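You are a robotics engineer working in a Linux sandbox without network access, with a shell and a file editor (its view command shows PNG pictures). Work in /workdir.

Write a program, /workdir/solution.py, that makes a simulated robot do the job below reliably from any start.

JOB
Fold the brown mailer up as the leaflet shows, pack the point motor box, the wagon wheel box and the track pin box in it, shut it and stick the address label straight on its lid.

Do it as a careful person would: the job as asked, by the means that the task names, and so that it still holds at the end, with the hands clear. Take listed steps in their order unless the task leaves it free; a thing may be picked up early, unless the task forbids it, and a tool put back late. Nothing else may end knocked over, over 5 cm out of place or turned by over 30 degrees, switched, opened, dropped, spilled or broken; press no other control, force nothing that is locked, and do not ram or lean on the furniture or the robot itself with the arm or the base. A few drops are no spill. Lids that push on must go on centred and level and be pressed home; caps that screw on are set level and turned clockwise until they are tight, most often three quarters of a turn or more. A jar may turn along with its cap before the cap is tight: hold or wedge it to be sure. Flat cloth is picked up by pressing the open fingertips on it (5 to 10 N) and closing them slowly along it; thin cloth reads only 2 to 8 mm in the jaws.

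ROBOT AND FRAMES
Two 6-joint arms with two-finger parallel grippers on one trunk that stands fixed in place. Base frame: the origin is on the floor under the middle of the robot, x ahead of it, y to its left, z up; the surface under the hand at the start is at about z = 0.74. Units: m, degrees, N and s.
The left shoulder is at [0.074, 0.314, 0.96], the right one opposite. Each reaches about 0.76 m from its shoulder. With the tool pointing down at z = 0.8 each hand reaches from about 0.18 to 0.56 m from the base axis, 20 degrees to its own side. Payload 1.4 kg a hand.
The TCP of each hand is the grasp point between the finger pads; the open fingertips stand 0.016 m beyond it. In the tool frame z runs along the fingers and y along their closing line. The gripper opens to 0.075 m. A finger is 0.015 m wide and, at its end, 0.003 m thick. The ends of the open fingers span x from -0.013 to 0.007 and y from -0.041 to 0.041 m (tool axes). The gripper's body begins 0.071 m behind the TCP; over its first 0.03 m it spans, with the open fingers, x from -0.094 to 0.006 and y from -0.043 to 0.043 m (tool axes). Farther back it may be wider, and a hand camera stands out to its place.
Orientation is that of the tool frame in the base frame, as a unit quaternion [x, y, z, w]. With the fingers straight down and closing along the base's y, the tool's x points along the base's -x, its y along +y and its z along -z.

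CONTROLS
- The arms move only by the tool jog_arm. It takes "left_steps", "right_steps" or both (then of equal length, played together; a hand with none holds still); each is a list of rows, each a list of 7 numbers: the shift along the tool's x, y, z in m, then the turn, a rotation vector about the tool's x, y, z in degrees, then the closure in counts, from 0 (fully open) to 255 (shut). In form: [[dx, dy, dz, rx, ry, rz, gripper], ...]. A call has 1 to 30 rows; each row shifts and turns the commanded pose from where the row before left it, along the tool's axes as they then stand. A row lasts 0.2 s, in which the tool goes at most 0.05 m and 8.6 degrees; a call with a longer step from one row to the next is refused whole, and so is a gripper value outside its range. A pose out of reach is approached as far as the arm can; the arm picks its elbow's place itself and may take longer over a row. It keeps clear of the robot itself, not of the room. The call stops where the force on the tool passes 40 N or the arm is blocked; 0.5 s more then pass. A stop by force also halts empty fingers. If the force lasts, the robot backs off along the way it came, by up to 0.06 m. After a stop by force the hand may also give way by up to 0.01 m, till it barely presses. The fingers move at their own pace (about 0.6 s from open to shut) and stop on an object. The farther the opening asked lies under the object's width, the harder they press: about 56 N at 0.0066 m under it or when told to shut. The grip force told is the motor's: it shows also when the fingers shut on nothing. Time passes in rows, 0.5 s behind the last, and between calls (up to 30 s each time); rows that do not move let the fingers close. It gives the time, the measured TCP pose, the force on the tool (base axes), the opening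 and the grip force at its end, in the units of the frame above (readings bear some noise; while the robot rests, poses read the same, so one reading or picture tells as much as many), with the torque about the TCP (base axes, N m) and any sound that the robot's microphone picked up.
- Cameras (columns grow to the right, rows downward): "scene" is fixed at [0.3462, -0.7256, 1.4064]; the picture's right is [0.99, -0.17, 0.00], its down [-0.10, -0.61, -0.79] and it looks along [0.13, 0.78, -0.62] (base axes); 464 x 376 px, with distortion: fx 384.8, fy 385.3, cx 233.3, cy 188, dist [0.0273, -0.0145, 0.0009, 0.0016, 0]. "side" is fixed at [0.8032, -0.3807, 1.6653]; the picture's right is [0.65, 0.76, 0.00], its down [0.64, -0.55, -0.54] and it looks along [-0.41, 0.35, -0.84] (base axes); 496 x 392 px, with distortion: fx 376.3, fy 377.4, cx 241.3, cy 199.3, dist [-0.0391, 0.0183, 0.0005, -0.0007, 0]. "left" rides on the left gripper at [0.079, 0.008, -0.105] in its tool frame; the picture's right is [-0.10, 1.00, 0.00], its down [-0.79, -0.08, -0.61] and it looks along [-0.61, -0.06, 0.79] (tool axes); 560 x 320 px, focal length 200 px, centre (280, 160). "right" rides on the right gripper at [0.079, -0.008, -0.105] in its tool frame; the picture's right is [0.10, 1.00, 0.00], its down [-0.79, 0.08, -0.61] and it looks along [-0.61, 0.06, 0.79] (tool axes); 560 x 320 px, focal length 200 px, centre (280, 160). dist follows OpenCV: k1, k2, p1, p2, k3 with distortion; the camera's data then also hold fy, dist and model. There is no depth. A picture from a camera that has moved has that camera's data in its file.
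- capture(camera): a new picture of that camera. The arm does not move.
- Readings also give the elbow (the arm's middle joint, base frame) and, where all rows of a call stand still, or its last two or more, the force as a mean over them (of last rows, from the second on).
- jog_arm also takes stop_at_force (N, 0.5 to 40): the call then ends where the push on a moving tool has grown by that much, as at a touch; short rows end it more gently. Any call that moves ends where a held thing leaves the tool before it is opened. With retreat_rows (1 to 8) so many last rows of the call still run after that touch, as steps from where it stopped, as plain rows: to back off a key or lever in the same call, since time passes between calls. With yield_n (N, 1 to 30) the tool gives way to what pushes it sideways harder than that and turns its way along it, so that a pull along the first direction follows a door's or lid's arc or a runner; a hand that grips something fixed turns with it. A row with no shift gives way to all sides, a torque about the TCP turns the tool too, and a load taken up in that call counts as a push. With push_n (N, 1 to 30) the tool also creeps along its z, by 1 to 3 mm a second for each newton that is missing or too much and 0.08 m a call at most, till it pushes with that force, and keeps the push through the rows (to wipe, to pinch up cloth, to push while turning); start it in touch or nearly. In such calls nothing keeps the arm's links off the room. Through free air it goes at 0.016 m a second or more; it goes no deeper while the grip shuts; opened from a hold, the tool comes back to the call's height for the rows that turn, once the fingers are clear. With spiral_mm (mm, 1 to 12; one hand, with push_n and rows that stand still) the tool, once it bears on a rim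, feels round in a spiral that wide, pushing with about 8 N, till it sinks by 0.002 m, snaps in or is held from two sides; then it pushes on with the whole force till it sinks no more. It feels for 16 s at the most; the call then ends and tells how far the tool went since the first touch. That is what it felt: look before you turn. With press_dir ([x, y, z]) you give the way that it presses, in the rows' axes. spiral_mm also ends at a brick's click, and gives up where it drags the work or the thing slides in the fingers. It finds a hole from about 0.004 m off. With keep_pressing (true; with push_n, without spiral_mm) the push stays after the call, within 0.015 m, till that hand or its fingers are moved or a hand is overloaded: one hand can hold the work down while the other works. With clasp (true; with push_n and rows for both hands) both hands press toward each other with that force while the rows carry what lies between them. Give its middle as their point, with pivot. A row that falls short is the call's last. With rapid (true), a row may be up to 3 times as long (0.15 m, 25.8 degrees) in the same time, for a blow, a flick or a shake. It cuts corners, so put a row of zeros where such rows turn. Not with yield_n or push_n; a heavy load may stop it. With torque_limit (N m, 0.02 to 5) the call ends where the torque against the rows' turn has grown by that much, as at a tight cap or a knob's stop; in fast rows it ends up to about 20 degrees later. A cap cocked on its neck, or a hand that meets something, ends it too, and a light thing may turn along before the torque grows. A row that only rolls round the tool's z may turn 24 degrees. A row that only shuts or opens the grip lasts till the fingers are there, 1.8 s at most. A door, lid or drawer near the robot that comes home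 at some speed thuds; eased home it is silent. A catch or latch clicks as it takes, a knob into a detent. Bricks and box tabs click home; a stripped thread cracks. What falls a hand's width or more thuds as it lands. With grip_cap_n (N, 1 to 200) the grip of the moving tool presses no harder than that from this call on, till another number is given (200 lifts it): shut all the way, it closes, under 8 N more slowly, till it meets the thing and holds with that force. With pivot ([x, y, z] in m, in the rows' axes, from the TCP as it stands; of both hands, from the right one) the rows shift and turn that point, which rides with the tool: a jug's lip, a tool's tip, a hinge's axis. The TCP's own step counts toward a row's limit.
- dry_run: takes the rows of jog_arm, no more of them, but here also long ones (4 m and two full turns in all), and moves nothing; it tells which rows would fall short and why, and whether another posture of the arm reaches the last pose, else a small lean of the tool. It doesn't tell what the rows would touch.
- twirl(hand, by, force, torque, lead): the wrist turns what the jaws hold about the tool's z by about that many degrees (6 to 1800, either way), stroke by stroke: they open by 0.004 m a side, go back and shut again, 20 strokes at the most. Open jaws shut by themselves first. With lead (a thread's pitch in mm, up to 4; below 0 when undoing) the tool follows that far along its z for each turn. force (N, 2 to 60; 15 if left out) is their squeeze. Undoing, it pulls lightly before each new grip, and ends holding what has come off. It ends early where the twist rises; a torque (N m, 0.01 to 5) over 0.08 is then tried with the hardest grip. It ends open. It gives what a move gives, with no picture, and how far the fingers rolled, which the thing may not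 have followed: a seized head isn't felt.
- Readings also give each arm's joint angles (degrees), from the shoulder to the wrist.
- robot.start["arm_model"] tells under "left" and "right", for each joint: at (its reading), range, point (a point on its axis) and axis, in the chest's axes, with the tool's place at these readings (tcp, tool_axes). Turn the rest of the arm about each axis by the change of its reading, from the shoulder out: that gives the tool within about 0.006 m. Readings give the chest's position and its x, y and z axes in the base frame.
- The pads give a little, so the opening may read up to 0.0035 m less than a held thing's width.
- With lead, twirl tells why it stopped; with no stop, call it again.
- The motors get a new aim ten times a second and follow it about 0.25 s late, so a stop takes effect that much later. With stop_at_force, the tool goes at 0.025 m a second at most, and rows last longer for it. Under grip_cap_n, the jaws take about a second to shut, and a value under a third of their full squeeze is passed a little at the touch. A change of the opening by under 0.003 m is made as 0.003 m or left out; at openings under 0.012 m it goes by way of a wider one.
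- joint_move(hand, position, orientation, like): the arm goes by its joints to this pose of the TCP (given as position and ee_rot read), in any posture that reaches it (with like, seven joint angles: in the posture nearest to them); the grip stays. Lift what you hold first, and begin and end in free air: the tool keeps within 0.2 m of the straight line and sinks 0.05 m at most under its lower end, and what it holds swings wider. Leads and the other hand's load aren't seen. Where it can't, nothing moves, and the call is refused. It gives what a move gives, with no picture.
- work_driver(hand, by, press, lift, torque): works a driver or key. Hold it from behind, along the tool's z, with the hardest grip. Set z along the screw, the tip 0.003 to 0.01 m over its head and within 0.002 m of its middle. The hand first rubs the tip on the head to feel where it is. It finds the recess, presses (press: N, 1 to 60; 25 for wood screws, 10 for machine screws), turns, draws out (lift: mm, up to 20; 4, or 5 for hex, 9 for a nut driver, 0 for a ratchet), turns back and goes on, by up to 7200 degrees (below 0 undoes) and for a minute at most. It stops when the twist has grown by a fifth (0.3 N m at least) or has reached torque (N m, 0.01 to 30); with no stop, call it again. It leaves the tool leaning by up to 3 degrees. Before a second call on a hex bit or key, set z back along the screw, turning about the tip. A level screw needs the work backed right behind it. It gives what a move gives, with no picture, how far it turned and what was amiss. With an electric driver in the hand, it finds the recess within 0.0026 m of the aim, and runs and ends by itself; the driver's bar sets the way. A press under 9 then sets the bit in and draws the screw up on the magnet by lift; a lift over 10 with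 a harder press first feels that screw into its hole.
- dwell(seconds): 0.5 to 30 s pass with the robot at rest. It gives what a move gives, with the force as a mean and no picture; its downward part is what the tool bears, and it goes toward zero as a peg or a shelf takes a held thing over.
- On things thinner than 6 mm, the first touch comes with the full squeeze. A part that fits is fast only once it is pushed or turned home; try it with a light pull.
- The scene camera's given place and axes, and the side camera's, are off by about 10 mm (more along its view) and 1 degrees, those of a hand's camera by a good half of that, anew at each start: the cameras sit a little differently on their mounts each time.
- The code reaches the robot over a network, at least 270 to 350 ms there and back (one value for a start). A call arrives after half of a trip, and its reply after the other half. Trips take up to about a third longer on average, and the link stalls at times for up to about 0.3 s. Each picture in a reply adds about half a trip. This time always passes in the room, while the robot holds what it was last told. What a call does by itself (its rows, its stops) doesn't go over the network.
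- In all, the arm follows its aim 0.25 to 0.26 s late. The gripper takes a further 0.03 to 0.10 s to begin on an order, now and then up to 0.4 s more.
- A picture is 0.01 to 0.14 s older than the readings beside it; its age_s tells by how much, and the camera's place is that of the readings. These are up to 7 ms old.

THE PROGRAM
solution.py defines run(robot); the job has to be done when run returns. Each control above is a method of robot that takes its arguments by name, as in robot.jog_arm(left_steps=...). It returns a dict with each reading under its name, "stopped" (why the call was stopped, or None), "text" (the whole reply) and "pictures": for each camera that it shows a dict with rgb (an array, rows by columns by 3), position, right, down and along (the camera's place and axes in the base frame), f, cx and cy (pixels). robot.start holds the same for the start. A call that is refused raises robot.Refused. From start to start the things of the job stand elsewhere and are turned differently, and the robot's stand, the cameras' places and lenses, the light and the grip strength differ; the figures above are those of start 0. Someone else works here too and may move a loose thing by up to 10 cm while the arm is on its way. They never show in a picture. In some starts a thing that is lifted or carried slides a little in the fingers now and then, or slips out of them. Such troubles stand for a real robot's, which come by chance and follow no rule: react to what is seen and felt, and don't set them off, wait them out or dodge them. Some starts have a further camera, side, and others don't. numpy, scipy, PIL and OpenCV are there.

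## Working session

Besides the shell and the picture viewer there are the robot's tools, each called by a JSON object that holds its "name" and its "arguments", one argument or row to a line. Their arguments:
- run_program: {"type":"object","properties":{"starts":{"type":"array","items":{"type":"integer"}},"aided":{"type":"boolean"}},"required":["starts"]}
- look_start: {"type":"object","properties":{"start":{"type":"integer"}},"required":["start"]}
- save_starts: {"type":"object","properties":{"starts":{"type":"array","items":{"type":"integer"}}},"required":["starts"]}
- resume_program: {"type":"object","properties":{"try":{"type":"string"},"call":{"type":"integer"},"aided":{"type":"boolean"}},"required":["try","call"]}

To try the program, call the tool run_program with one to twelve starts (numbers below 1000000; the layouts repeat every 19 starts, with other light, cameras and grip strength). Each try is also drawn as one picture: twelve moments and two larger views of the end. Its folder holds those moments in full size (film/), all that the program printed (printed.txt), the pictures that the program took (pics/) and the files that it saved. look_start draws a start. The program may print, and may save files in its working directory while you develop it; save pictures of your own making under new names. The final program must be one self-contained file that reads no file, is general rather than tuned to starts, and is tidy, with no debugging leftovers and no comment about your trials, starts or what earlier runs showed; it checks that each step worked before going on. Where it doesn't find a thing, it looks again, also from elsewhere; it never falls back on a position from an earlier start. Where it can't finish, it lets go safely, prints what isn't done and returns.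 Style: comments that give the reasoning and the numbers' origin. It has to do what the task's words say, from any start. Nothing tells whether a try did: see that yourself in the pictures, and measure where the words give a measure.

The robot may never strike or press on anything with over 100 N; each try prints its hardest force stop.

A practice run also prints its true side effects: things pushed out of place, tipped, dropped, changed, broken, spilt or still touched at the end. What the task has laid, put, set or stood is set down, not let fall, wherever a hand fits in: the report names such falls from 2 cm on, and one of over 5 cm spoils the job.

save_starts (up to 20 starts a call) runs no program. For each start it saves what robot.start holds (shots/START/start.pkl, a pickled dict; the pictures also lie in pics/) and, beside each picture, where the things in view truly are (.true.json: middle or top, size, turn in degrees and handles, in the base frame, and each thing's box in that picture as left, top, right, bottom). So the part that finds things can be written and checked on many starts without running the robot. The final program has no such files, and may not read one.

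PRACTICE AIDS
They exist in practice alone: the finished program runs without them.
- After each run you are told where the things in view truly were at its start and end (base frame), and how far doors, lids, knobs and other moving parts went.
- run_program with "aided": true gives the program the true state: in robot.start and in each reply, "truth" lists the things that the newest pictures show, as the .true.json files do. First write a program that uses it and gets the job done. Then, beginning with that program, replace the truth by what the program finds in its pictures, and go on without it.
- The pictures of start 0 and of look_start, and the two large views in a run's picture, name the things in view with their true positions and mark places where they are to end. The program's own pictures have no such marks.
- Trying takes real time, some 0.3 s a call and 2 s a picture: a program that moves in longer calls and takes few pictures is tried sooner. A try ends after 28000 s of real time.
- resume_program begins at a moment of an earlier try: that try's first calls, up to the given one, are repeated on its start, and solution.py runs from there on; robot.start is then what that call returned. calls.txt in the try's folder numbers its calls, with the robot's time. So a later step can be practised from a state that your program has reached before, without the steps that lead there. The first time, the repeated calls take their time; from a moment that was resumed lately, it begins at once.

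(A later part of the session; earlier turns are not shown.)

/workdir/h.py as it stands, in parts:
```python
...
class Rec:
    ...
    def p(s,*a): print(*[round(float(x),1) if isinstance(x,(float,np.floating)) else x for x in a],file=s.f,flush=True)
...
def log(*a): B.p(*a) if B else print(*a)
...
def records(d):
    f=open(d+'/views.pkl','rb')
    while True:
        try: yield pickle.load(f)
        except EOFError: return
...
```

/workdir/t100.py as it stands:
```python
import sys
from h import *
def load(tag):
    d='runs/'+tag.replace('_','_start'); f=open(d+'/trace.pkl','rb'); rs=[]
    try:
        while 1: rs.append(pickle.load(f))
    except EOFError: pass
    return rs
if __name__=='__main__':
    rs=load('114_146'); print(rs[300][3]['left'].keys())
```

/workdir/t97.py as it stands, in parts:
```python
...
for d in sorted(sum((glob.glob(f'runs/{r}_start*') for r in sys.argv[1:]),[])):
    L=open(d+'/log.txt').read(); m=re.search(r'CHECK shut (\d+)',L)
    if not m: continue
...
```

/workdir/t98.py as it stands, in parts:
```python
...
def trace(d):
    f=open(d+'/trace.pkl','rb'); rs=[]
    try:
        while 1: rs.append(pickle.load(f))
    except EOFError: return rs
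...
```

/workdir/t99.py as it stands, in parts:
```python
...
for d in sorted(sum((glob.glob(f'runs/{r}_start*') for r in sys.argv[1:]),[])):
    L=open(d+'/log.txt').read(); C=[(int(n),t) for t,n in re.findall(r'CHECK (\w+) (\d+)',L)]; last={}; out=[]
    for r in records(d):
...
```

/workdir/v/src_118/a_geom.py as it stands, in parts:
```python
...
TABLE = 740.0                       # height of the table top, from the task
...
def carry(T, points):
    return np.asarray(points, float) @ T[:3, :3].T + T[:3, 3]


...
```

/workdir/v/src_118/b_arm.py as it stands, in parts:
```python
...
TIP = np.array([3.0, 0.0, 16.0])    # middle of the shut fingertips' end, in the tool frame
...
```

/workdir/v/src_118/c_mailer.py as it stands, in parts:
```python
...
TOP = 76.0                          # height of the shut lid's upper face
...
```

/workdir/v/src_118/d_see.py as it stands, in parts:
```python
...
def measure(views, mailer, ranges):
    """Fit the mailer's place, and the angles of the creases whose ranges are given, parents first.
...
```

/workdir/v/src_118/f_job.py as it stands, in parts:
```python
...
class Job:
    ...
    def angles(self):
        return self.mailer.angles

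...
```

```bash
cd /workdir && cat > t108.py <<'E'
import glob,re
from h import *
for d in sorted(glob.glob('runs/11[45]_start*')):
    L=open(d+'/log.txt').read().split('\n')
    i=[k for k,l in enumerate(L) if l.startswith('CHECK shut')]
    if not i: continue
    f=open(d+'/trace.pkl','rb'); rs=[]
    try:
        while 1: rs.append(pickle.load(f))
    except EOFError: pass
    n=int(L[i[0]].split()[2])
    zs=[carry(r[3]['left']['now'],TIP)[2]-TABLE-TOP for r in rs if n-16<r[0]<=n and 'left' in r[2]]
    print(d[5:],'%.1f'%min(zs),re.sub(' +',' ',L[i[0]-1])[:90])
E
python3 t108.py
```

```text
114_start140 -4.4 [794] check 4v 0.77/627 e[ 3. -1. -1.] lid=90/91 tuck=90/88
114_start141 -4.5 [882] check 4v 0.75/786 e[ 0. -2. -1.] lid=89/91 tuck=87/88 Rinner=90/85
114_start142 -5.3 [922] check 4v 0.74/506 e[ 1. -3. 0.] lid=88/91 tuck=87/88 Rinner=90/85
114_start143 -4.6 [827] check 4v 0.78/589 e[-2. 3. 2.] lid=89/91 tuck=90/88 Linner=90/85 Rinner=90/85
114_start144 -4.9 [832] check 4v 0.74/808 e[ 1. -1. 1.] lid=90/91 tuck=87/88
114_start145 -4.2 [946] check 4v 0.71/539 e[-2. 1. 1.] lid=89/91 tuck=90/88
114_start147 -3.2 [858] check 4v 0.72/506 e[2. 1. 0.] lid=84/91 tuck=88/88
114_start150 -4.5 [828] check 4v 0.77/580 e[-6. 1. 2.] lid=88/91 tuck=90/88
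114_start153 -4.1 [890] check 4v 0.74/490 e[ 1. -6. 0.] lid=90/91 tuck=87/88 Linner=90/85 Rinner=90/85
114_start155 -5.2 [836] check 4v 0.78/731 e[ 1. 3. -0.] lid=89/91 tuck=90/88
114_start156 -3.2 [828] check 4v 0.79/856 e[-0. 1. 0.] lid=89/91 tuck=88/88 Rinner=90/85
115_start157 -3.7 [873] check 4v 0.74/782 e[-2. 3. -0.] lid=90/91 tuck=87/88 Rinner=90/85
115_start158 -4.7 [918] check 4v 0.68/591 e[-2. -1. 2.] lid=89/91 tuck=90/88 Linner=90/85
115_start159 -5.5 [860] check 4v 0.79/886 e[ 3. -1. 1.] lid=89/91 tuck=90/88 Linner=90/85
115_start160 -4.0 [883] check 4v 0.81/688 e[ 1. -2. -0.] lid=90/91 tuck=87/88 Rinner=90/85
115_start161 -4.3 [821] check 4v 0.76/556 e[ 1. -3. 0.] lid=90/91 tuck=90/88 Rinner=90/85
115_start162 -4.6 [827] check 4v 0.80/932 e[1. 1. 1.] lid=88/91 tuck=88/88 Linner=90/85 Rinner=90/85
115_start163 -4.1 [762] check 4v 0.73/851 e[ 0. -1. -0.] lid=93/91 tuck=90/88 Linner=90/85
115_start164 -3.5 [797] check 4v 0.81/527 e[-1. -1. 2.] lid=90/91 tuck=90/88
115_start165 -5.2 [874] check 4v 0.78/724 e[-2. 2. 0.] lid=90/91 tuck=87/88 Rinner=90/85
115_start166 -4.2 [920] check 4v 0.73/476 e[-2. 2. 1.] lid=83/91 tuck=88/88 Rinner=90/85
115_start167 -4.0 [872] check 4v 0.77/896 moved[-2.6 -0.6 -0.1] e[ 2. 3. -0.] lid=89/91 tuck=90/88 Rinner=90
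```

```bash
cd /workdir && grep -n "^def measure" -B45 -A48 src/d_see.py | cut -d- -f2- | cut -c1-150; grep -h "check 4v.*lid=.*tuck=" runs/1{08,09,10,11,12,13}_start*/log.txt | sed -E 's/  +/ /g' | cut -c1-100 | awk '{print}' | grep -E "lid=[0-9]+/(6|7|8)[0-9]" | head -30
```

```text
            J, miss = np.vstack(rows), np.concatenate(misses)
            width = reach / 4       # neighbouring points err alike, hence the generous 2.5 below
            weight = 1 / (1 + (miss / width) ** 2) / (2.5 * width) ** 2
            H = J.T @ (J * weight[:, None]) + np.diag(spread ** -2)
            x += np.linalg.solve(H, J.T @ (weight * miss) - x / spread ** 2)
    model = place()
    model.cameras = [v.pose for v in views]
    for view, T in zip(views, told):
        view.pose = T
    model.information = H
    model.doubt = dict(zip(("x", "y", "z", "roll", "pitch", "yaw", *creases), np.sqrt(np.diag(np.linalg.inv(H)))))
    model.met = int((abs(miss) < 1).sum())
    expected = sum(f[4] for f in found)
    model.share, model.score = model.met / max(expected, 1), model.met - 0.35 * expected
    return model


def alike(crease, angle):
    """The two creases along a side wall's top are too close to tell apart, so they count as bent alike."""
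    return dict.fromkeys((crease, crease.replace("top", "inner")), angle)


def moved_by(creases):
    return MOVED_BY[:, [CREASES.index(c) for c in creases]].any(1)


def blinded(view, mailer, panels):
    """The view with these panels' outline counted as hidden, so that no other panel can claim it."""
    view = copy(view)
    view.hidden = view.hidden.copy()
    _, _, uv, _, along, _, beyond = mailer.outline_in(view, panels)
    cv2.polylines(view.hidden, np.round(np.stack([uv - 2.5 * along, uv + 2.5 * along], 1)[beyond > 6]).astype(np.int32),
                  False, 1, 2)
    return view


def support(views, mailer, panels):
    """Edges found where these panels have them, less a part of those expected."""
    total = 0.0
    for view in views:
        _, X, seen, normal, expected = card_edges(view, mailer, 3, panels)
        total += (1 / (1 + (((seen - view.pixels(X)) * normal).sum(1) / 1.2) ** 2)).sum() - 0.3 * expected
    return total


225:def measure(views, mailer, ranges):
    """Fit the mailer's place, and the angles of the creases whose ranges are given, parents first.

    A fit that only slides downhill takes a wall's foot for its top, so each range is tried from end
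    to end, once the rest of the mailer has shown exactly how the cameras stand.
    """
    views, names = [copy(view) for view in views], list(ranges)
    loose = {c: 1.5 for c in CREASES if mailer.panel(c)[2, 2] < 0.999 and c not in ranges}
    fit = fit_mailer(views, mailer, (6, 6, 0, 0, 0, 3), loose, only=~moved_by(names))
    fit.leads = {}
    if not ranges:
        return fit
    for view, found in zip(views, fit.cameras):
        view.pose = found
    leads = {}
    for i, name in enumerate(names):
        panels = moved_by([name]) & ~moved_by(names[i + 1:])
        angles = np.arange(ranges[name][0], ranges[name][1] + 0.1, 1 if panels.sum() > 3 or np.ptp(ranges[name]) < 30 else 2)
        rest = [blinded(view, fit, ~moved_by(names[i:])) for view in views]
        scores = np.array([support(rest, fit.folded(alike(name, a)), panels) for a in angles])
        scores += 4 * np.exp(-((angles - mailer.angles[name]) / 8) ** 2)       # where little is seen, the expected angle wins
        best = angles[scores.argmax()]
        leads[name] = scores.max() - max([0, *scores[abs(angles - best) > 7]])
        fit = fit.folded(alike(name, best))
    fit = fit_mailer(views, fit, (1, 1, 0, 0, 0, 0.5), {**loose, **dict.fromkeys(names, 3)}, (0.7, 0.2), (4, 2.5, 2.5))
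    fit.leads = leads
    return fit


# ---------------------------------------------------------------- calibration

def finger_edges(opening):
    """Points on the fingers' outline, its direction there, and the way out in the picture."""
    rows = []
    for s in (-1, 1):
        lines = [(0, 1, 8, 1), (1, 2, 12, 1)] + ([(3, 4, 8, -1)] if opening > 55 else [])
        for a, b, count, way in lines:
            for t in np.linspace(0.1, 0.85, count):
                point = FINGER[a] + (FINGER[b] - FINGER[a]) * t + (0, opening / 2, 0)
                rows.append((*point * (1, s, 1), *unit(FINGER[b] - FINGER[a]) * (1, s, 1), way * s, 0))
        rows += [(*(FINGER[0] * (1, 0.6, 1) + (0, opening / 2, 0)) * (1, s, 1), 0, 1, 0, 0, -1)] * 2
    return np.split(np.array(rows), (3, 6), axis=1)


def finger_offset(arm, views):
    """How far the camera sits off its told place on the hand, from where it sees the dark fingers."""
    lines = []
    for view in views:
        X, along, way = finger_edges(view.opening)
[1023] check 4v 0.57/617 moved[-6.4 1.5 -1.7] e[ 3. -1. 0.] lid=93/67 tuck=106/39
[958] check 4v 0.75/554 e[ 10. -20. -11.] lid=74/74 tuck=46/43
[1121] check 4v 0.76/522 e[-16. 10. 5.] lid=77/76 tuck=47/45
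[752] check 4v 0.79/658 moved[ 8.5 13.1 -3.7] e[-3. 1. -1.] lid=66/66 tuck=32/30
[724] check 4v 0.80/633 moved[17.6 -6.6 0.6] e[-2. 1. -1.] lid=76/76 tuck=30/30 Rinner=90/85
[839] check 4v 0.84/858 moved[16.7 -2.8 1.2] e[14. 1. 2.] lid=75/74 tuck=31/31
[932] check 4v 0.83/1093 moved[-8.4 -1.1 -1.8] e[-10. 2. -2.] lid=62/62 tuck=41/42
[767] check 4v 0.83/958 e[ 1. -1. -0.] lid=82/82 tuck=95/96
[779] check 4v 0.83/960 e[ 1. -0. -0.] lid=82/82 tuck=95/96
[792] check 4v 0.83/958 e[ 1. -0. -0.] lid=82/83 tuck=95/96
[804] check 4v 0.83/961 e[ 1. -0. -0.] lid=82/83 tuck=95/96
```

```bash
cd /workdir && grep -n "views.pkl" h.py t*.py | head -8; grep -n "views" h.py | head -12; sed -n 1,14p t103.py | cut -c1-200
```

```text
h.py:24:        s.r=robot; s.start=robot.start; s.Refused=robot.Refused; s.f=open('log.txt','w'); s.n=n; s.T={}; s.vf=open('views.pkl','wb'); s.t0=time.time(); s.eat(robot.start)
h.py:78:    f=open(d+'/views.pkl','rb')
24:        s.r=robot; s.start=robot.start; s.Refused=robot.Refused; s.f=open('log.txt','w'); s.n=n; s.T={}; s.vf=open('views.pkl','wb'); s.t0=time.time(); s.eat(robot.start)
78:    f=open(d+'/views.pkl','rb')
from h import *
from t100 import load
import glob
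rs=load('114_156'); job=pickle.load(open('runs/114_start156/ck_ears.pkl','rb'))[1]
r=[r for r in rs if r[0]==210][0]; A=r[3]; F=[r for r in rs if r[0]==213][0][4]
job.mailer=Mailer(F,{**job.angles,'back':39}); arm=job.arms['right']; arm.trim=A['right']['trim']
for w in (16,0): print(w,tight(Posture(arm,A['right']['q'],w).room(job.world()),25))
```

```bash
cd /workdir && sed -n 28,110p h.py | cut -c1-220
```

```text
        if n.startswith('__'): raise AttributeError(n)
        def f(**k):
            r=getattr(s.r,n)(**k); s.n+=1
            if n=='capture': s.eat(r)
            if r.get('stopped'): s.p('   STOP',s.n,r['stopped'][:110])
            for key in r:
                if 'sound' in key or 'hear' in key or 'reach' in key: s.p('   NOTE',s.n,key[:30],str(r[key])[:80]); open('notes.txt','a').write(r['text']+'\n')
            return r
        return f
    def p(s,*a): print(*[round(float(x),1) if isinstance(x,(float,np.floating)) else x for x in a],file=s.f,flush=True)
    def true_angles(s,since=-1): return {TN[n]:t['now'] for n,t in s.T.items() if 'now' in t and t['n']>since and n in TN}
    def true_frame(s,n='brown mailer',a=90):
        m=s.T.get(n); return m and level(m['centre'][0]*1000,m['centre'][1]*1000,m['yaw']+a,TABLE if n=='brown mailer' else m['centre'][2]*1000)
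B=None
def log(*a): B.p(*a) if B else print(*a)
lib.log=log; lib.B_LOG=lambda *a: (B or 'grip' in a[0]) and a[1]<(10 if B else 6) and log(*a)
_look=Rig.look
def look(rig,c):
    v=_look(rig,c); v.grey=rig.greys[c]
    if B: v.n=B.n; pickle.dump(('view',B.n,v,B.T),B.vf); B.vf.flush()
    return v
Rig.look=look
_see=Job.see
def see(job,first=None,ranges=None,*a,**k):
    creases=ranges or {}
    if not B: return _see(job,first,creases,*a,**k)
    n=B.n; pickle.dump(('see',n,job.mailer,(first,creases,a,k)),B.vf); who=sys._getframe(1).f_code.co_name; F0=job.frame
    try: f=_see(job,first,creases,*a,**k)
    except Trouble: log(f'[{B.n}] {who} LOST',{short(c):round(x) for c,x in B.true_angles(n).items() if abs(x-job.angles[c])>5}); raise
    A=B.true_angles(n); F=B.true_frame(); d=gap(F0,job.frame)[[0,1,5]]
    out=' '.join(f"{short(c)}={job.angles[c]:.0f}"+(f"/{A[c]:.0f}" if c in A else '') for c in CREASES if c in creases or c in A and abs(A[c]-job.angles[c])>5)
    if who in('approach','drive') and not creases and not out and abs(d).max()<(5 if who=='approach' else 12) and f.share>.65 and B.T['brown mailer']['tilt']<2: return f
    log(f'[{B.n}] {who} {B.n-n}v {f.share:.2f}/{f.met}','moved%s'%d if abs(d).max()>2.5 else '','e%s'%gap(F,job.frame)[[0,1,5]].round() if F is not None else '',('TILT%s'%B.T['brown mailer']['tilt'] if F is not None and 
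    return f
Job.see=see
def check(job,tag):
    pickle.dump((B.n,job,B.T),open(f'ck_{tag}.pkl','wb')); log('CHECK',tag,B.n,f'{time.time()-B.t0:.0f}s cpu{time.process_time():.0f}',job.frame[:2,3].round(),round(yaw_of(job.frame)))
lib.B_MARK=lambda job,tag:check(job,tag) if B else MARKS.append(f"{tag}({job.frame[0,3]:.0f},{job.frame[1,3]:.0f},{yaw_of(job.frame):.0f})")
MARKS=[]
def runner(robot,body,ck=None):
    global B,JOB
    B=Rec(robot)
    if ck: B.n,job,B.T=pickle.load(open(ck,'rb')); job.rig.robot=B; job.__dict__.update({'tipped':False,**job.__dict__}); job.rig.__dict__.setdefault('clicks',0); [a.__dict__.setdefault('bias',np.eye(4)) for a in job.arm
    else: job=Job(B)
    JOB=job
    try:
        for tag in body(job) or (): check(job,tag)
    except Exception: log(traceback.format_exc()[-700:])
    finally: job.__dict__.pop('see',0); pickle.dump((B.n,job,B.T),open('ck_last.pkl','wb'))
def records(d):
    f=open(d+'/views.pkl','rb')
    while True:
        try: yield pickle.load(f)
        except EOFError: return
def bright(v,k=1): return cv2.resize((255*(v.rgb/255.)**0.75).astype(np.uint8),None,fx=k,fy=k,interpolation=cv2.INTER_CUBIC)
def sheet(ims,cols=2,path='/workdir/v/a.png'):
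    H,W=max(i.shape[0] for i in ims),max(i.shape[1] for i in ims); ims=[np.pad(i,((0,H-i.shape[0]),(0,W-i.shape[1]),(0,0))) for i in ims]
    while len(ims)%cols: ims.append(0*ims[0])
    cv2.imwrite(path,np.vstack([np.hstack(ims[i:i+cols]) for i in range(0,len(ims),cols)])[...,::-1])
def dbg(v,k=1):
    im=bright(v,k)
    if hasattr(v,'dbg'):
      for t,o,ok,uv,n in zip(*v.dbg): cv2.circle(im,tuple(int(c) for c in (uv+n*o*ok+.5)*k),1 if k>1 else 0,[(0,255,255),(0,255,0),(255,0,255)][t] if ok and abs(o)<1 else (255,0,0),-1)
    return im[::-1,::-1] if v.hand else im
def tframe(T,n='brown mailer',a=90):
    m=T[n]; return level(m['centre'][0]*1000,m['centre'][1]*1000,m['yaw']+a,TABLE if n=='brown mailer' else m['centre'][2]*1000)
lib.print=lambda *a: log('  !!',*a)
SPY=set()
_play=Rig.play
def play(rig,paths,*a,**k):
    f=sys._getframe(1); g=f; who=[]
    while g and len(who)<2:
        if not g.f_code.co_filename.endswith('/h.py') and g.f_code.co_name not in('go','play'): who.append(g.f_code.co_qualname.split('.<')[0].split('.')[-1]+':%d'%g.f_lineno)
        g=g.f_back
    if B: B.who=(' '.join(who),list(paths),rig)
    r=_play(rig,paths,*a,**k)
    for h in paths:
        d=gap(rig.arms[h].command,rig.arms[h].read)
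        if B and f.f_code.co_name=='travel' and np.linalg.norm(d[:3])>11: log('   LAG',B.n,h,d.round(),rig.arms[h].force.round(),rig.arms[h].q.round())
    while f.f_code.co_filename.endswith(('b_arm.py','h.py')):
        if f.f_code.co_name in('settle','bear'): return r
        f=f.f_back
    if B and f.f_code.co_qualname.split('.<')[0] in SPY:
```

```bash
cd /workdir && cat > t109.py <<'E'
import os; os.environ['OPENBLAS_NUM_THREADS']='1'
import glob,re
from h import *
from multiprocessing import Pool
cv2.setNumThreads(1)
def one(d):
    rs=list(records(d)); idx=[i for i,r in enumerate(rs) if r[0]=='see' and set(r[3][1])=={'lid','tuck'} and r[3][1]['lid'][1]==94]
    if not idx: return ''
    i=idx[-1]; m=rs[i][2]; vs=[]
    for r in rs[i+1:]:
        if r[0]!='view': break
        vs.append(r[2])
    vs=vs[:4]; names=[]; vv=[]
    for v in vs:
        if v.name not in names: names.append(v.name); vv.append(v)
    R=rs[i][3][1]; out=d[5:]
    last=[r[2] for r in rs if r[0]=='view'][-(len(vv)-1):]
    for tag,views in (('all',vv),('noleft',vv[1:]),('left',vv[:1]),('end',last)):
        f=measure(views,m,R); out+=f" | {tag} {f.angles['lid']:.0f}/{f.angles['tuck']:.0f} l{f.leads['lid']:.0f},{f.leads['tuck']:.0f}"
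    return out
with Pool(8) as p: print('\n'.join(p.map(one,sorted(glob.glob('runs/11[45]_start*')))))
E
timeout 500 python3 t109.py
```

```text
(no output)
```

```bash
cd /workdir && python3 - <<'E'
from h import *
rs=list(records('runs/115_start166'))
print([(r[1],r[3]) for r in rs if r[0]=='see'][-8:])
E
echo rc $?
```

```text
[(890, ('left', {'lid': (np.float64(55.628638355914944), 84), 'tuck': (25, np.float64(135.21884324373076))}, (), {'least': 3, 'doubt': 3})), (895, ('left', {'lid': (np.float64(61.32546451047196), 84), 'tuck': (25, np.float64(134.6282122557502))}, (), {'least': 3, 'doubt': 3})), (905, ('left', {}, (), {})), (916, ('left', {'lid': (-8, 94), 'tuck': (20, 120)}, (), {'least': 2})), (948, ('right', {}, (), {})), (957, ('left', {}, (), {})), (969, ('right', {}, (), {})), (983, ('right', {}, (), {}))]
rc 0
```

```bash
cd /workdir; nproc; pkill -f t109.py; sed -i 's/^with Pool.*/import sys\nfor d in sys.argv[1:]: print(one(d),flush=True)/; /^from multiprocessing/d' t109.py; time timeout 100 python3 t109.py runs/115_start166 runs/114_start147
```

```text
2
115_start166 | all 83/88 l3,2 | noleft 90/90 l5,2 | left 83/92 l5,3 | end 89/90 l13,3
114_start147 | all 84/88 l4,3 | noleft 89/90 l6,2 | left 87/90 l6,3 | end 88/86 l4,5
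real	0m11.579s
user	0m10.160s
sys	0m1.415s
```

```bash
cd /workdir && (timeout 100 python3 t109.py runs/114_start1{40,41,42,43,44,45,50,53,55,56} > v/l1.txt & timeout 100 python3 t109.py runs/115_start1{57,58,59,60,61,62,63,64,65,67} > v/l2.txt; wait; cat v/l1.txt v/l2.txt)
```

```text
(no output)
```

```bash
cd /workdir && ps aux --sort=-%cpu | head -5 | cut -c1-160; free -m; cat t109.py | tail -4; ls -la runs/114_start140/views.pkl runs/115_start166/views.pkl; cat v/l1.txt v/l2.txt; time timeout 30 python3 t109.py runs/115_start157
```

```text
USER       PID %CPU %MEM    VSZ   RSS TTY      STAT START   TIME COMMAND
root        48  0.6  0.0      0     0 ?        S    Dec24   8:57 [kswapd0]
root         1  0.4  0.4  69020 16620 ?        S<Ll Dec24   6:22 /process_api --firecracker-init --addr 0.0.0.0:2024 --max-ws-buffer-size 32768 --block-local-co
root     27248  0.1  0.0      0     0 ?        I    10:07   0:02 [kworker/1:1-virtio_vsock]
               total        used        free      shared  buff/cache   available
Mem:            3987         286        3793          13          61        3700
Swap:              0           0           0
        f=measure(views,m,R); out+=f" | {tag} {f.angles['lid']:.0f}/{f.angles['tuck']:.0f} l{f.leads['lid']:.0f},{f.leads['tuck']:.0f}"
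    return out
import sys
for d in sys.argv[1:]: print(one(d),flush=True)
-rw-r--r-- 1 agent agent 50768282 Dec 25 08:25 runs/114_start140/views.pkl
-rw-r--r-- 1 agent agent 60381182 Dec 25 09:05 runs/115_start166/views.pkl
115_start157 | all 90/87 l12,3 | noleft 90/88 l14,3 | left 88/86 l8,3 | end 88/90 l16,3
real	0m6.607s
user	0m5.676s
sys	0m0.816s
```

```bash
cd /workdir && for n in 114_start1{40,41,42,43,44,45,50,53,55,56} 115_start1{58,60,63,64}; do timeout 15 python3 t109.py runs/$n; done
```

```text
114_start140 | all 90/90 l2,3 | noleft 90/87 l12,2 | left 86/92 l3,3 | end 90/90 l8,3
114_start141 | all 89/87 l20,4 | noleft 90/90 l21,3 | left 86/92 l3,3 | end 90/90 l9,2
114_start142 | all 88/87 l4,3 | noleft 72/90 l4,3 | left 83/92 l4,3 | end 88/89 l11,3
114_start143 | all 89/90 l7,3 | noleft 89/90 l5,3 | left 87/90 l7,3 | end 89/90 l12,3
114_start144 | all 90/87 l17,2 | noleft 89/90 l30,3 | left 87/87 l5,2 | end 89/90 l6,3
114_start145 | all 89/90 l10,3 | noleft 89/90 l-1,3 | left 85/89 l7,2 | end 89/90 l10,3
114_start150 | all 88/90 l15,3 | noleft 89/90 l8,3 | left 86/92 l3,3 | end 88/90 l19,3
114_start153 | all 90/87 l3,1 | noleft 90/90 l7,3 | left 87/87 l7,3 | end 88/88 l5,13
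114_start155 | all 89/90 l12,3 | noleft 89/90 l13,3 | left 83/92 l3,3 | end 90/90 l4,3
114_start156 | all 89/88 l22,3 | noleft 90/88 l24,3 | left 85/92 l2,2 | end 89/89 l23,3
115_start158 | all 89/90 l5,3 | noleft 91/88 l6,2 | left 87/90 l9,3 | end 90/90 l4,3
115_start160 | all 90/87 l5,3 | noleft 90/90 l12,2 | left 83/92 l4,3 | end 89/90 l9,2
115_start163 | all 93/90 l13,3 | noleft 90/90 l27,3 | left 83/92 l3,3 | end 87/90 l5,24
115_start164 | all 90/90 l4,3 | noleft 90/90 l10,3 | left 86/87 l8,4 | end 89/90 l8,2
```

```bash
cd /workdir && cmp solution.py v/solution_118.py && echo same && cat src/j_close.py
```

```text
same


# ---------------------------------------------------------------- closing

LID_X = HALF_X + WALL               # the lid's crease on the flat blank
TUCK_X = LID_X + LID
WINGS = [hand + " wing" for hand in HANDS]


def wing_key(job, hand, lid, wing):
    """On a wing from its tip and slightly from outside; this one grip serves to turn both wing and lid."""
    k = SIDE[hand]
    panel = job.mailer.folded({"lid": lid, hand + " wing": wing}).panel(hand + " wing")
    return panel @ astride((LID_X + 62, k * (LID_Y + 43), CARD / 2), (-cosd(33), -k * sind(33), 0), (-sind(33), k * cosd(33), 0))


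def wings_in(job):
    job.see("left", {"lid": (-8, 60), **dict.fromkeys(WINGS, (-4, 96))}, least=3, doubt=3)
    return min(job.angles[name] for name in WINGS) > 76 and job.angles["lid"] > 20


def fold_wings(job):
    """Turn both wings in and lower the lid until they stand inside the side walls, which then hold them."""
    rig = job.rig

    def key(hand, lid=None, wing=None):
        """Where the lid leans back, the hands do not follow it: they are at the end of their reach."""
        return wing_key(job, hand, max(job.angles["lid"], 2) if lid is None else lid,
                        job.angles[hand + " wing"] if wing is None else wing)

    def sweep(lid, wing):
        ends = [(max(job.angles["lid"], 2), lid)] + [(job.angles[name], job.angles[name] if wing is None else wing)
                                                     for name in WINGS]
        steps = np.linspace(*np.transpose(ends), 2 + int(np.ptp(ends, axis=1).max() / 5))[1:]
        rig.both({hand: [key(hand, step[0], step[1 + i]) for step in steps] for i, hand in enumerate(HANDS)}, 120, 15)
        job.expect(dict(zip(("lid", *WINGS), steps[-1])))

    def act():
        shift_mailer(job, lambda: closing_station(job), move_tray)
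        for hand in HANDS:
            job.approach(hand, lambda: withdrawn(key(hand), 45), 30, ranges={"lid": job.angles["lid"] + np.array([-8, 8])})
            job.busy.add(hand)
        rig.both({hand: [key(hand)] for hand in HANDS}, 80, 12)
        for hand in HANDS:
            rig.pinch(hand, 0.8, 4.5)
        if job.angles["lid"] < 12:
            sweep(62, None)         # so that the lid will rest at some 30 degrees, and keep the wings in
        sweep(10, None)
        sweep(10, 90.5)
        sweep(41, 90.3)
        rig.play({hand: [(arm.aim_q, 24)] for hand, arm in job.arms.items()}, may_stop=True)
        rig.both({hand: [withdrawn(key(hand), 45)] for hand in HANDS}, 80, 15)
        job.busy.clear()
        job.expect({"lid": 36, **dict.fromkeys(WINGS, 87)})

    job.insist("turning the wings in", act, lambda: wings_in(job))


def tuck_key(job, lid, tuck, twist):
    """On the tuck flap from its left edge, so that the last joint turns it; `twist` turns the hand about the vertical."""
    T = job.mailer.folded({"lid": lid, "tuck": tuck}).panel("tuck") @ astride((TUCK_X + 44, 62, CARD / 2), (0, -1, 0), (1, 0, 0))
    return about(carry(T, TIP), UP, twist) @ T


def take_flap(job):
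    """Pinch the tuck flap's left edge; returns the hand's twist."""
    posture = (10, 50, 110, -50, 10, 110)       # the wrist lies level, turned as far in as it goes

    def beside(twist):
        """The wrist does not turn as far back as the flap stands; the closing jaws gather it in."""
        keys = [tuck_key(job, job.angles["lid"], tuck, twist) for tuck in (job.angles["tuck"], max(job.angles["tuck"], 14))]
        return pose(keys[0][:3, 3], keys[1][:3, :3])

    # The wrist's middle joint goes no lower than 2 degrees and loses 5 on the way, so it starts at 9 however the mailer lies.
    a, b = (job.arms["left"].solve(beside(twist), posture)[0][4] for twist in (15, 25))
    twist = np.clip(15 + (9 - a) * 10 / max(b - a, 5), -6, 24)
    job.approach("left", lambda: withdrawn(beside(twist), 40), 40, like=posture,
                 ranges={name: job.angles[name] + np.array([-8, 8]) for name in ("lid", "tuck")}, doubt=3)
    gathered = tuck_key(job, job.angles["lid"] + 2, max(job.angles["tuck"], 14), twist)
    job.rig.go("left", beside(twist), (gathered, 10), speed=60, slack=25)
    job.rig.pinch("left", 0.8, 4.5)
    return twist


def crease_tuck(job):
    """Bend the tuck flap until it stands at over 50 degrees; a right fingertip keeps the lid from giving way.

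    A crease keeps 0.6 of its bend beyond 12 degrees, and the flap follows the soft wrist some 20 degrees short.
    """
    rig, tops = job.rig, []

    def prop(back):
        """The hand leans far to its own side, which keeps the elbow bent."""
        point = carry(unfold({**job.angles, "lid": job.angles["lid"] + 1})["lid"], (LID_X + 30, -35, -back))
        return job.frame @ tool(point, (0, 42), 90, CORNER + (0, 2, 0))

    def act():
        job.approach("right", lambda: prop(20), 0)
        rig.go("right", prop(0), speed=40)
        rig.settle("right")
        job.busy.add("right")
        twist = take_flap(job)
        lid, tuck = max(job.angles["lid"] - 2, 38), max(job.angles["tuck"], 14)
        tops.append(min(tops[-1] + 10, 134) if tops else 118)
        job.expect({"lid": lid, "tuck": 62})
        way = (*np.linspace(tuck, tops[-1], 8)[1:], *np.linspace(tops[-1], 62, 5)[1:])
        rig.go("left", *(tuck_key(job, lid, a, twist) for a in way), speed=70, slack=25)
        job.release("left", 25, 40)
        rig.go("right", prop(30))
        job.busy.clear()
        job.expect({"tuck": 54})

    def check():
        job.see("left", {"lid": (20, 80), "tuck": (-10, 90)}, least=2)
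        return job.angles["tuck"] > (45 if len(tops) < 2 else 32)

    job.insist("creasing the tuck flap", act, check)


def reset_lid(job):
    """Draw the mailer back to its place by the flap, and lift the lid.

    Pushing on the lid drives the mailer away, and a lid that has gone down with the flap outside
    stays there by the wings' friction.
    """
    twist, lid, tuck = take_flap(job), job.angles["lid"], max(job.angles["tuck"], 30)
    home = pose(gap(job.frame, closing_station(job))[:3]) @ job.frame       # the wrist has no room to turn it too
    carry_along(job, "left", lambda: tuck_key(job, lid, tuck, twist), home)
    if lid > 46:
        way = (*np.linspace(lid, 26, 5)[1:], 40)        # its crease springs back by some 15 degrees
        job.rig.go("left", *(tuck_key(job, a, max(tuck, 40), twist) for a in way), speed=60, slack=25)
        job.expect({"lid": 40, "tuck": max(tuck, 40)})
    job.release("left", 25, 40)
    job.see("left", {"lid": (20, 80), "tuck": (-10, 90)}, least=2)


def vee_key(job, lid, tuck, r=54.0, off=3.0, lean=None, opening=None):
    """The left hand's open fingertips: one on the tuck flap, r from its crease, and one so far off the lid.

    With lean and opening given, only the fingertip on the lid is kept in place.
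    """
    panels = unfold({"back": 90, "lid": lid, "tuck": tuck})
    on_tuck, on_lid = carry(panels["tuck"], (TUCK_X + r, 20, 0)), carry(panels["lid"], (TUCK_X - 36, 20, -off))
    point, finger = (on_tuck, -1) if lean is None else (on_lid, 1)
    if lean is None:
        span, normal = on_lid - on_tuck, panels["lid"][:3, 2]
        lean = max(0, np.degrees(np.arctan2(span[2], span[0])))
        opening = np.clip(span @ normal / (normal @ (cosd(lean), 0, sind(lean))), 0 if tuck > 70 else 58, OPEN)
    R = turn((0, -lean, 0)) @ fork((0, 0, 0), 0, 25, -90)[:3, :3]
    return job.frame @ pose(point - R @ (CORNER + (0, finger * opening / 2, 0)), R), opening


def tuck_tip(job):
    """How far the tuck flap's tip is inside the front wall, and how far above it."""
    x, _, z = carry(unfold(job.angles)["tuck"], (TUCK_X + 68, 0, 0))
    return x + HALF_X - CARD / 2, z - WALL


def tucked(job):
    inside, above = tuck_tip(job)
    return above < -3 and (inside > -4 or job.angles["lid"] > 83)     # a flap left outside holds the lid at 75


def tuck_in(job):
    """Bend the tuck flap to 120 degrees, at which its tip passes inside the front wall, and lower the lid.

    The light mailer slides back under this push until it meets a right fingertip. The lid gives way too,
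    and the left fingertip slips on the flap, so each step is watched.
    """
    rig, arm = job.rig, job.arms["left"]

    def behind(back):
        return job.frame @ pose((HALF_X + 4 + back, -22, 64), turn((0, 10, 0))) @ fork((0, 0, 0), 0, 52, 90, CORNER)

    def felt(name, crease, finger):
        """The angle at which this panel would lie against a left fingertip."""
        corners = block((-2, 8), [finger * arm.opening / 2], [16])
        x, _, z = carry(inverse(job.mailer.folded({name: 0}).panel(name)) @ arm.now(), corners).T
        return np.degrees(np.arctan2(z - CARD / 2, x - crease)).max()

    def spot():
        """How far from its crease the fingertip is on the flap."""
        return carry(inverse(job.mailer.panel("tuck")) @ arm.now(), CORNER - (0, arm.opening / 2, 0))[0] - TUCK_X

    def look():
        """The hand hides much of the lid and a wing hides the flap, so the fingertips' places count for more than the pictures."""
        lid = felt("lid", LID_X, 1)
        job.expect({"lid": lid + 3})
        tuck = felt("tuck", TUCK_X, -1)
        job.expect({"tuck": tuck})
        fit = job.see("left", {"lid": (lid - 3, max(lid + 16, 84)), "tuck": (min(tuck - 50, 25), tuck + 10)}, least=3, doubt=3)
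        job.expect({"lid": max(job.angles["lid"], felt("lid", LID_X, 1) - 1)})
        tuck = felt("tuck", TUCK_X, -1)
        if job.angles["tuck"] < min(tuck - 22, 90) and fit.leads["tuck"] > 10:
            raise Trouble("the flap has slipped from under the finger")
        job.expect({"tuck": tuck})
        B_LOG("    felt", 0, job.angles["lid"], tuck)
        if tuck_tip(job)[0] < -15 and (job.angles["lid"] > 62 or spot() < 28):     # pushing on would only sink it farther
            raise Trouble("the lid gives way before the flap does")

    def steer(push, most, off, *way):
        """Lead the spot of the flap that the fingertip is on to where it lies at these angles.

        The command leads the hand by some 12 mm, mostly for the joints' friction; `push` is the share of that which is kept.
        """
        finger, flap, r = CORNER - (0, arm.opening / 2, 0), job.mailer.panel("tuck"), np.clip(spot(), 20, 58)
        lead = carry(between(arm.now(), arm.true(arm.aim_q), push), finger) - carry(flap, (TUCK_X + r, 20, 0))
        B_LOG("    steer", 0, r, lead, np.array(tuck_tip(job)))
        rig.go("left", *((pose(lead) @ T, w) for T, w in (vee_key(job, *step, min(r, most), off) for step in way)), speed=50,
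               slack=15)
        look()

    job.approach("right", lambda: withdrawn(behind(10), 35), 0)
    rig.go("right", behind(10), speed=40)
    job.busy.add("right")
    lid, tuck = job.angles["lid"], job.angles["tuck"]
    job.approach("left", lambda: vee_key(job, lid - 1, tuck - 15)[0], vee_key(job, lid - 1, tuck - 15)[1])
    job.busy.add("left")
    if np.linalg.norm(gap(job.arms["right"].now(), behind(0))[:3]) > 35:
        raise Trouble("the mailer has moved away")
    rig.go("right", job.arms["right"].pressing(behind(0), -job.frame[:3, 0]), speed=25)
    keys = [vee_key(job, *step) for step in np.linspace((lid + 2, tuck), (51, 92), 4)]
    rig.go("left", *((arm.pressing(T, 1.5 * job.frame[:3, 0]), w) for T, w in keys), speed=50, slack=15)
    look()
    for _ in range(5):
        steer(1, 58, 3, (job.angles["lid"] - 3, job.angles["tuck"] + 8), (46, min(job.angles["tuck"] + 32, 122)))
        if tuck_tip(job)[0] > 6:
            break
    for off in (-2, -5, -8):    # now the other fingertip leads; let go too early, the tip would spring out over the wall
        if tuck_tip(job)[0] > 2 and tuck_tip(job)[1] > -13:
            steer(0.3, 36, off, ((job.angles["lid"] + 67) / 2, 118), (67, 112))
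    if not tucked(job):
        raise Trouble("the flap's tip does not get inside the front wall")
    rig.go("right", behind(10), withdrawn(behind(15), 70), slack=30)
    # The flap is let go before the lid sinks on: bent in too far, its tip would land on the boxes.
    way = ((min(job.angles["lid"] + 3, 69), 28, 56), (69, 20, 62), (71, 12, OPEN))
    rig.go("left", *(vee_key(job, a, 112, 36, 0, lean, w) for a, lean, w in way), speed=50, slack=15)
    job.expect({"lid": 70, "tuck": 100})
    job.busy.discard("right")
    job.park("right")
    rig.go("left", *(vee_key(job, a, 90, 36, 0, (90 - a) / 2, OPEN) for a in (77, 84, 90)), slack=15, stop_at_force=14)
    job.expect({"lid": 86, "tuck": 90})
    job.lift("left")


def press_lid(job):
    """The flap's friction holds the lid wherever it is left, so its front edge is pressed onto the walls; says if it got there."""
    def key(z):
        return job.frame @ tool((-38, 0, z), (12, -12))

    job.approach("left", lambda: key(110), 0)
    job.rig.go("left", key(TOP + 8), key(TOP), speed=40)
    job.rig.bear("left", 10)
    home = carry(job.arms["left"].now(), TIP)[2] < TABLE + TOP     # 10 N sink a shut lid by some 4 mm
    job.expect({"lid": 91})
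    job.lift("left")
    return home


def closing_station(job):
    """Far enough out for the hands to lie level beside the lid, and near enough to reach behind it with the elbow well bent."""
    return job.station((452, -10, 0), (5, 12, 2))


def close(job):
    """Wings in, flap creased, flap tucked, lid pressed; after a mishap it goes on from the state that the pictures show."""
    felt = [False]

    def act():
        if job.angles["lid"] < 25 and not wings_in(job):
            fold_wings(job)
        if (job.angles["lid"] > 52 or job.frame[0, 3] > 478 or abs(job.frame[1, 3]) > 60) and not tucked(job):
            reset_lid(job)
        if job.angles["tuck"] < 45 and not tucked(job):
            crease_tuck(job)
            B_MARK(job, "tuck")
        if not tucked(job):
            tuck_in(job)
        felt.append(press_lid(job))

    def check():
        """In the pictures the walls' top edges can pass for a shut lid's, so it must have been felt to be down as well."""
        job.see("left", {"lid": (-8, 94 if felt[-1] else 82), "tuck": (20, 120)}, least=2)
        return felt[-1] and job.angles["lid"] > 83 and tucked(job)      # the pictures err by up to 5 degrees

    fold_wings(job)
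    B_MARK(job, "wings")
    job.insist("shutting the lid", act, check)
    job.expect({"lid": 91, "tuck": 90})
    B_MARK(job, "shut")
```

```bash
cd /workdir && grep -n "def park" -A22 src/*.py | head -60; grep -n "def see" -A48 src/*.py | head -90; grep -n "def insist" -A32 src/*.py; grep -n "def expect" -A10 src/*.py
```

```text
src/f_job.py:163:    def parked(self, hand):
src/f_job.py-164-        return np.linalg.norm(gap(self.arms[hand].now(), self.rest(hand))) < 50
src/f_job.py-165-
src/f_job.py:166:    def park(self, *hands):
src/f_job.py-167-        for hand in hands or HANDS:
src/f_job.py-168-            if not self.parked(hand):
src/f_job.py-169-                self.travel(hand, self.rest(hand))
src/f_job.py-170-
src/f_job.py-171-    def approach(self, hand, key, opening, like=None, thing=None, **looking):
src/f_job.py-172-        """Go to the pose that `key` gives for the mailer, or the thing, as it then is, and look again from there."""
src/f_job.py-173-        for _ in range(3):
src/f_job.py-174-            target = key()
src/f_job.py-175-            self.travel(hand, target, opening, like)
src/f_job.py-176-            arrived = self.arms[hand].aim_q
src/f_job.py-177-            if thing:
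src/f_job.py-178-                self.spot(thing, hand)      # which may send the hand off to look
src/f_job.py-179-            else:
src/f_job.py-180-                self.see(hand, **looking)
src/f_job.py-181-            if self.arms[hand].aim_q is arrived and np.linalg.norm(gap(target, key())) < 12:
src/f_job.py-182-                self.rig.go(hand, key(), slack=15)
src/f_job.py-183-                return self.rig.settle(hand)
src/f_job.py-184-        raise Trouble("it does not stay where it was seen")
src/f_job.py-185-
src/f_job.py-186-    def rating(self, hand, keys, opening, ignore=(), enough=8.0, spare=12.0):
src/f_job.py-187-        """The least room, up to enough, that a hand has at these (pose, mailer); being barely in reach counts against them."""
src/f_job.py-188-        arm = self.arms[hand]
src/a_geom.py:210:    def sees(self, points):
src/a_geom.py-211-        return (self.depth(points) > 25) & self.shows(self.pixels(points))
--
src/f_job.py:48:    def see(self, first=None, ranges=None, least=1, doubt=2.0):
src/f_job.py-49-        """Fit the mailer anew, taking one camera after another until its place and the angles with these ranges are certain.
src/f_job.py-50-
src/f_job.py-51-        What a hand's camera shows of that arm's error becomes its trim, so that hand and mailer
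src/f_job.py-52-        agree where they are about to meet.
src/f_job.py-53-        """
src/f_job.py-54-        ranges, cameras = ranges or {}, self.cameras(first)
src/f_job.py-55-
src/f_job.py-56-        def measured(tipped, frame):
src/f_job.py-57-            wanted = {"floor" if tipped and name == "back" else name: span for name, span in ranges.items()}
src/f_job.py-58-            return measure(views, Mailer(frame, self.lying(tipped).angles), wanted)
src/f_job.py-59-
src/f_job.py-60-        def lid_down():
src/f_job.py-61-            return fit.angles["back"] < 8 < self.angles["back"] - 7 and fit.angles["floor"] < 10
src/f_job.py-62-
src/f_job.py-63-        views = [self.rig.look(camera) for camera in cameras[:least - 1]]
src/f_job.py-64-        for camera in cameras[least - 1:]:
src/f_job.py-65-            views.append(self.rig.look(camera))
src/f_job.py-66-            fit = measured(self.tipped, self.frame)
src/f_job.py-67-            if (fit.met > 70 and fit.share > 0.6 and not lid_down()
src/f_job.py-68-                    and all(fit.doubt[c] < doubt and n > 10 for c, n in fit.leads.items())):
src/f_job.py-69-                break
src/f_job.py-70-        else:
src/f_job.py-71-            for tipped in (False, True)[:1 + (15 < self.angles["back"] < 50)]:
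src/f_job.py-72-                if (fit.share < 0.7 or lid_down()) and tipped != self.tipped:
src/f_job.py-73-                    fit = max(fit, measured(tipped, self.frame), key=lambda f: f.score)
src/f_job.py-74-                if fit.share < 0.55:    # it has been pushed, or someone has moved it
src/f_job.py-75-                    shape = self.lying(tipped)
src/f_job.py-76-                    moved = max((fit_mailer(views, Mailer(frame, shape.angles), (12, 12, 0, 0, 0, 5), only=~moved_by(ranges))
src/f_job.py-77-                                 for frame in mailer_thing(shape).places(views)), key=lambda f: f.score, default=fit)
src/f_job.py-78-                    fit = max(fit, measured(tipped, moved.frame), key=lambda f: f.score)
src/f_job.py-79-            if fit.share < 0.4 or fit.met < 60:
src/f_job.py-80-                raise Trouble("the mailer is not to be seen in the shape expected")
src/f_job.py-81-        for view, found in zip(views, fit.cameras):
src/f_job.py-82-            if view.hand and view.hand not in self.busy:
src/f_job.py-83-                self.arms[view.hand].trim = found @ inverse(view.pose) @ self.arms[view.hand].trim
src/f_job.py-84-        self.mailer = Mailer(fit.frame, {**self.angles, **{c: fit.angles[c] for name in fit.leads for c in alike(name, 0)},
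src/f_job.py-85-                                         "floor": 0})
src/f_job.py-86-        self.tipped = fit.angles["floor"] > 10
src/f_job.py-87-        if self.tipped:
src/f_job.py-88-            self.expect({"back": fit.angles["floor"] + SAG})
src/f_job.py-89-        return fit
src/f_job.py-90-
src/f_job.py-91-    def spot(self, thing, hand, fixed=False):
src/f_job.py-92-        """Find a thing where it was, else anywhere; if need be, the hands go to look from other places."""
src/f_job.py-93-        views = [self.rig.look(camera) for camera in (self.rig.fixed if fixed else [hand])]
src/f_job.py-94-        rise = 2 * (thing in self.boxes and not fixed)      # a box may lie on something else than its board
src/f_job.py-95-        if thing.frame is not None and thing.find(views, thing.frame, rise) and thing.quality > 0.55:
src/f_job.py-96-            return
--
src/i_pack.py:150:def seen_inside(job, box, base):
src/i_pack.py-151-    """Whether 400 square mm of the box's colour show between the mailer's walls; a packed box shows over 1000."""
src/i_pack.py-152-    job.approach("left", lambda: job.frame @ tool((-20, 45, 150), (10, -10), -75), OPEN)
src/i_pack.py-153-    view = job.rig.look("left")
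src/i_pack.py-154-    points = carry(job.frame, block(range(-50, 51, 2), range(-80, 81, 2), [base + box.size[2]]))
src/i_pack.py-155-    coloured = view.sample(view.pixels(points)[None], np.float32(IN_SHADE[box.name](view)))[0]
src/i_pack.py-156-    B_LOG("    inside", 0, 4 * coloured @ view.sees(points))
src/i_pack.py-157-    return 4 * coloured @ view.sees(points) > 400
src/i_pack.py-158-
src/i_pack.py-159-
src/i_pack.py-160-def pack_box(job, box, base):
src/i_pack.py-161-    """Lay a box in at the height `base`; if it drops on the way, it is looked for and taken again."""
src/i_pack.py-162-    arm = job.arms["left"]
src/i_pack.py-163-
src/i_pack.py-164-    def inside():
src/i_pack.py-165-        return (abs(carry(inverse(job.frame), box.frame[:3, 3]) - (0, 0, 40)) < (40, 70, 45)).all()
src/i_pack.py-166-
src/i_pack.py-167-    def act():
src/i_pack.py-168-        if box.frame is None:
src/i_pack.py-169-            job.spot(box, "left")
src/i_pack.py-170-        place, grip, across = take_box(job, box, base)
src/i_pack.py-171-        taken = arm.true(arm.aim_q)
src/i_pack.py-172-        try:
src/i_pack.py-173-            put_box(job, box, place, grip, across)
src/i_pack.py-174-        except Trouble:
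src/i_pack.py-175-            if arm.load and arm.opening > across - 5:       # still in the fingers: it is set back, not dropped
src/i_pack.py-176-                job.travel("left", raised(taken, 45))
src/i_pack.py-177-                job.rig.go("left", taken, speed=50, slack=20)
src/i_pack.py-178-            raise
src/i_pack.py-179-
src/i_pack.py-180-    def check():
src/i_pack.py-181-        if box.frame is None or inside():
src/i_pack.py-182-            if seen_inside(job, box, base):
src/i_pack.py-183-                return True
src/i_pack.py-184-            try:
src/i_pack.py-185-                job.spot(box, "left")
src/i_pack.py-186-            except Trouble:     # it may lean on the wall that it was carried toward, or be hidden by it
src/f_job.py:291:    def insist(self, what, act, check, tries=4):
src/f_job.py-292-        """Act until the check says that it has worked."""
src/f_job.py-293-        upset = False
src/f_job.py-294-        for attempt in range(tries + 1):
src/f_job.py-295-            try:
src/f_job.py-296-                if upset:
src/f_job.py-297-                    self.let_go()
src/f_job.py-298-                if attempt and check():
src/f_job.py-299-                    return
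src/f_job.py-300-                upset = False
src/f_job.py-301-                if attempt < tries:
src/f_job.py-302-                    act()
src/f_job.py-303-            except (Trouble, self.rig.robot.Refused) as trouble:
src/f_job.py-304-                print(f"{what}: {trouble}")
src/f_job.py-305-                upset = True
src/f_job.py-306-        raise Defeat(what)
src/f_job.py-307-
src/f_job.py-308-    # ---- where to work
src/f_job.py-309-
src/f_job.py-310-    def outline(self, shape):
src/f_job.py-311-        """Points all over the mailer with these angles changed, in its own frame."""
src/f_job.py-312-        return np.vstack([carry(T, SLABS[name].points[::3]) for name, T in unfold({**self.angles, **shape}).items()])
src/f_job.py-313-
src/f_job.py-314-    def crowding(self, frame, points, margin):
src/f_job.py-315-        """How much these points of a frame come within the margin of the mailer's neighbours."""
src/f_job.py-316-        return sum(max(margin - solid.distance(carry(inverse(T) @ frame, points)).min(), 0) ** 2
src/f_job.py-317-                   for solid, T in (*self.obstacles().values(), (STAND, pose((14, 0, 0))))) / 9
src/f_job.py-318-
src/f_job.py-319-    def next_stop(self, goal):
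src/f_job.py-320-        """The goal, or else a place to the side, if the mailer would brush a neighbour on the straight way."""
src/f_job.py-321-        outline, aside = self.outline({}), pose((0, goal[1, 3] - self.frame[1, 3], 0)) @ self.frame
src/f_job.py-322-        straight, bent = (sum(self.crowding(between(start, goal, t), outline, 15) for t in (0.15, 0.3, 0.45, 0.6, 0.75))
src/f_job.py-323-                          for start in (self.frame, aside))
src/f_job.py:29:    def expect(self, angles):
src/f_job.py-30-        self.mailer = self.mailer.folded(angles)
src/f_job.py-31-
src/f_job.py-32-    def obstacles(self):
src/f_job.py-33-        things = (*self.boxes, self.label, self.board, self.leaflet)
src/f_job.py-34-        return {t.name: (t.solid, t.frame) for t in things if t.frame is not None}
src/f_job.py-35-
src/f_job.py-36-    def world(self, mailer=None):
src/f_job.py-37-        return {**self.obstacles(), **(panels_of(mailer or self.lying(self.tipped)) if self.mailer else {})}
src/f_job.py-38-
src/f_job.py-39-    def cameras(self, first=None):
```

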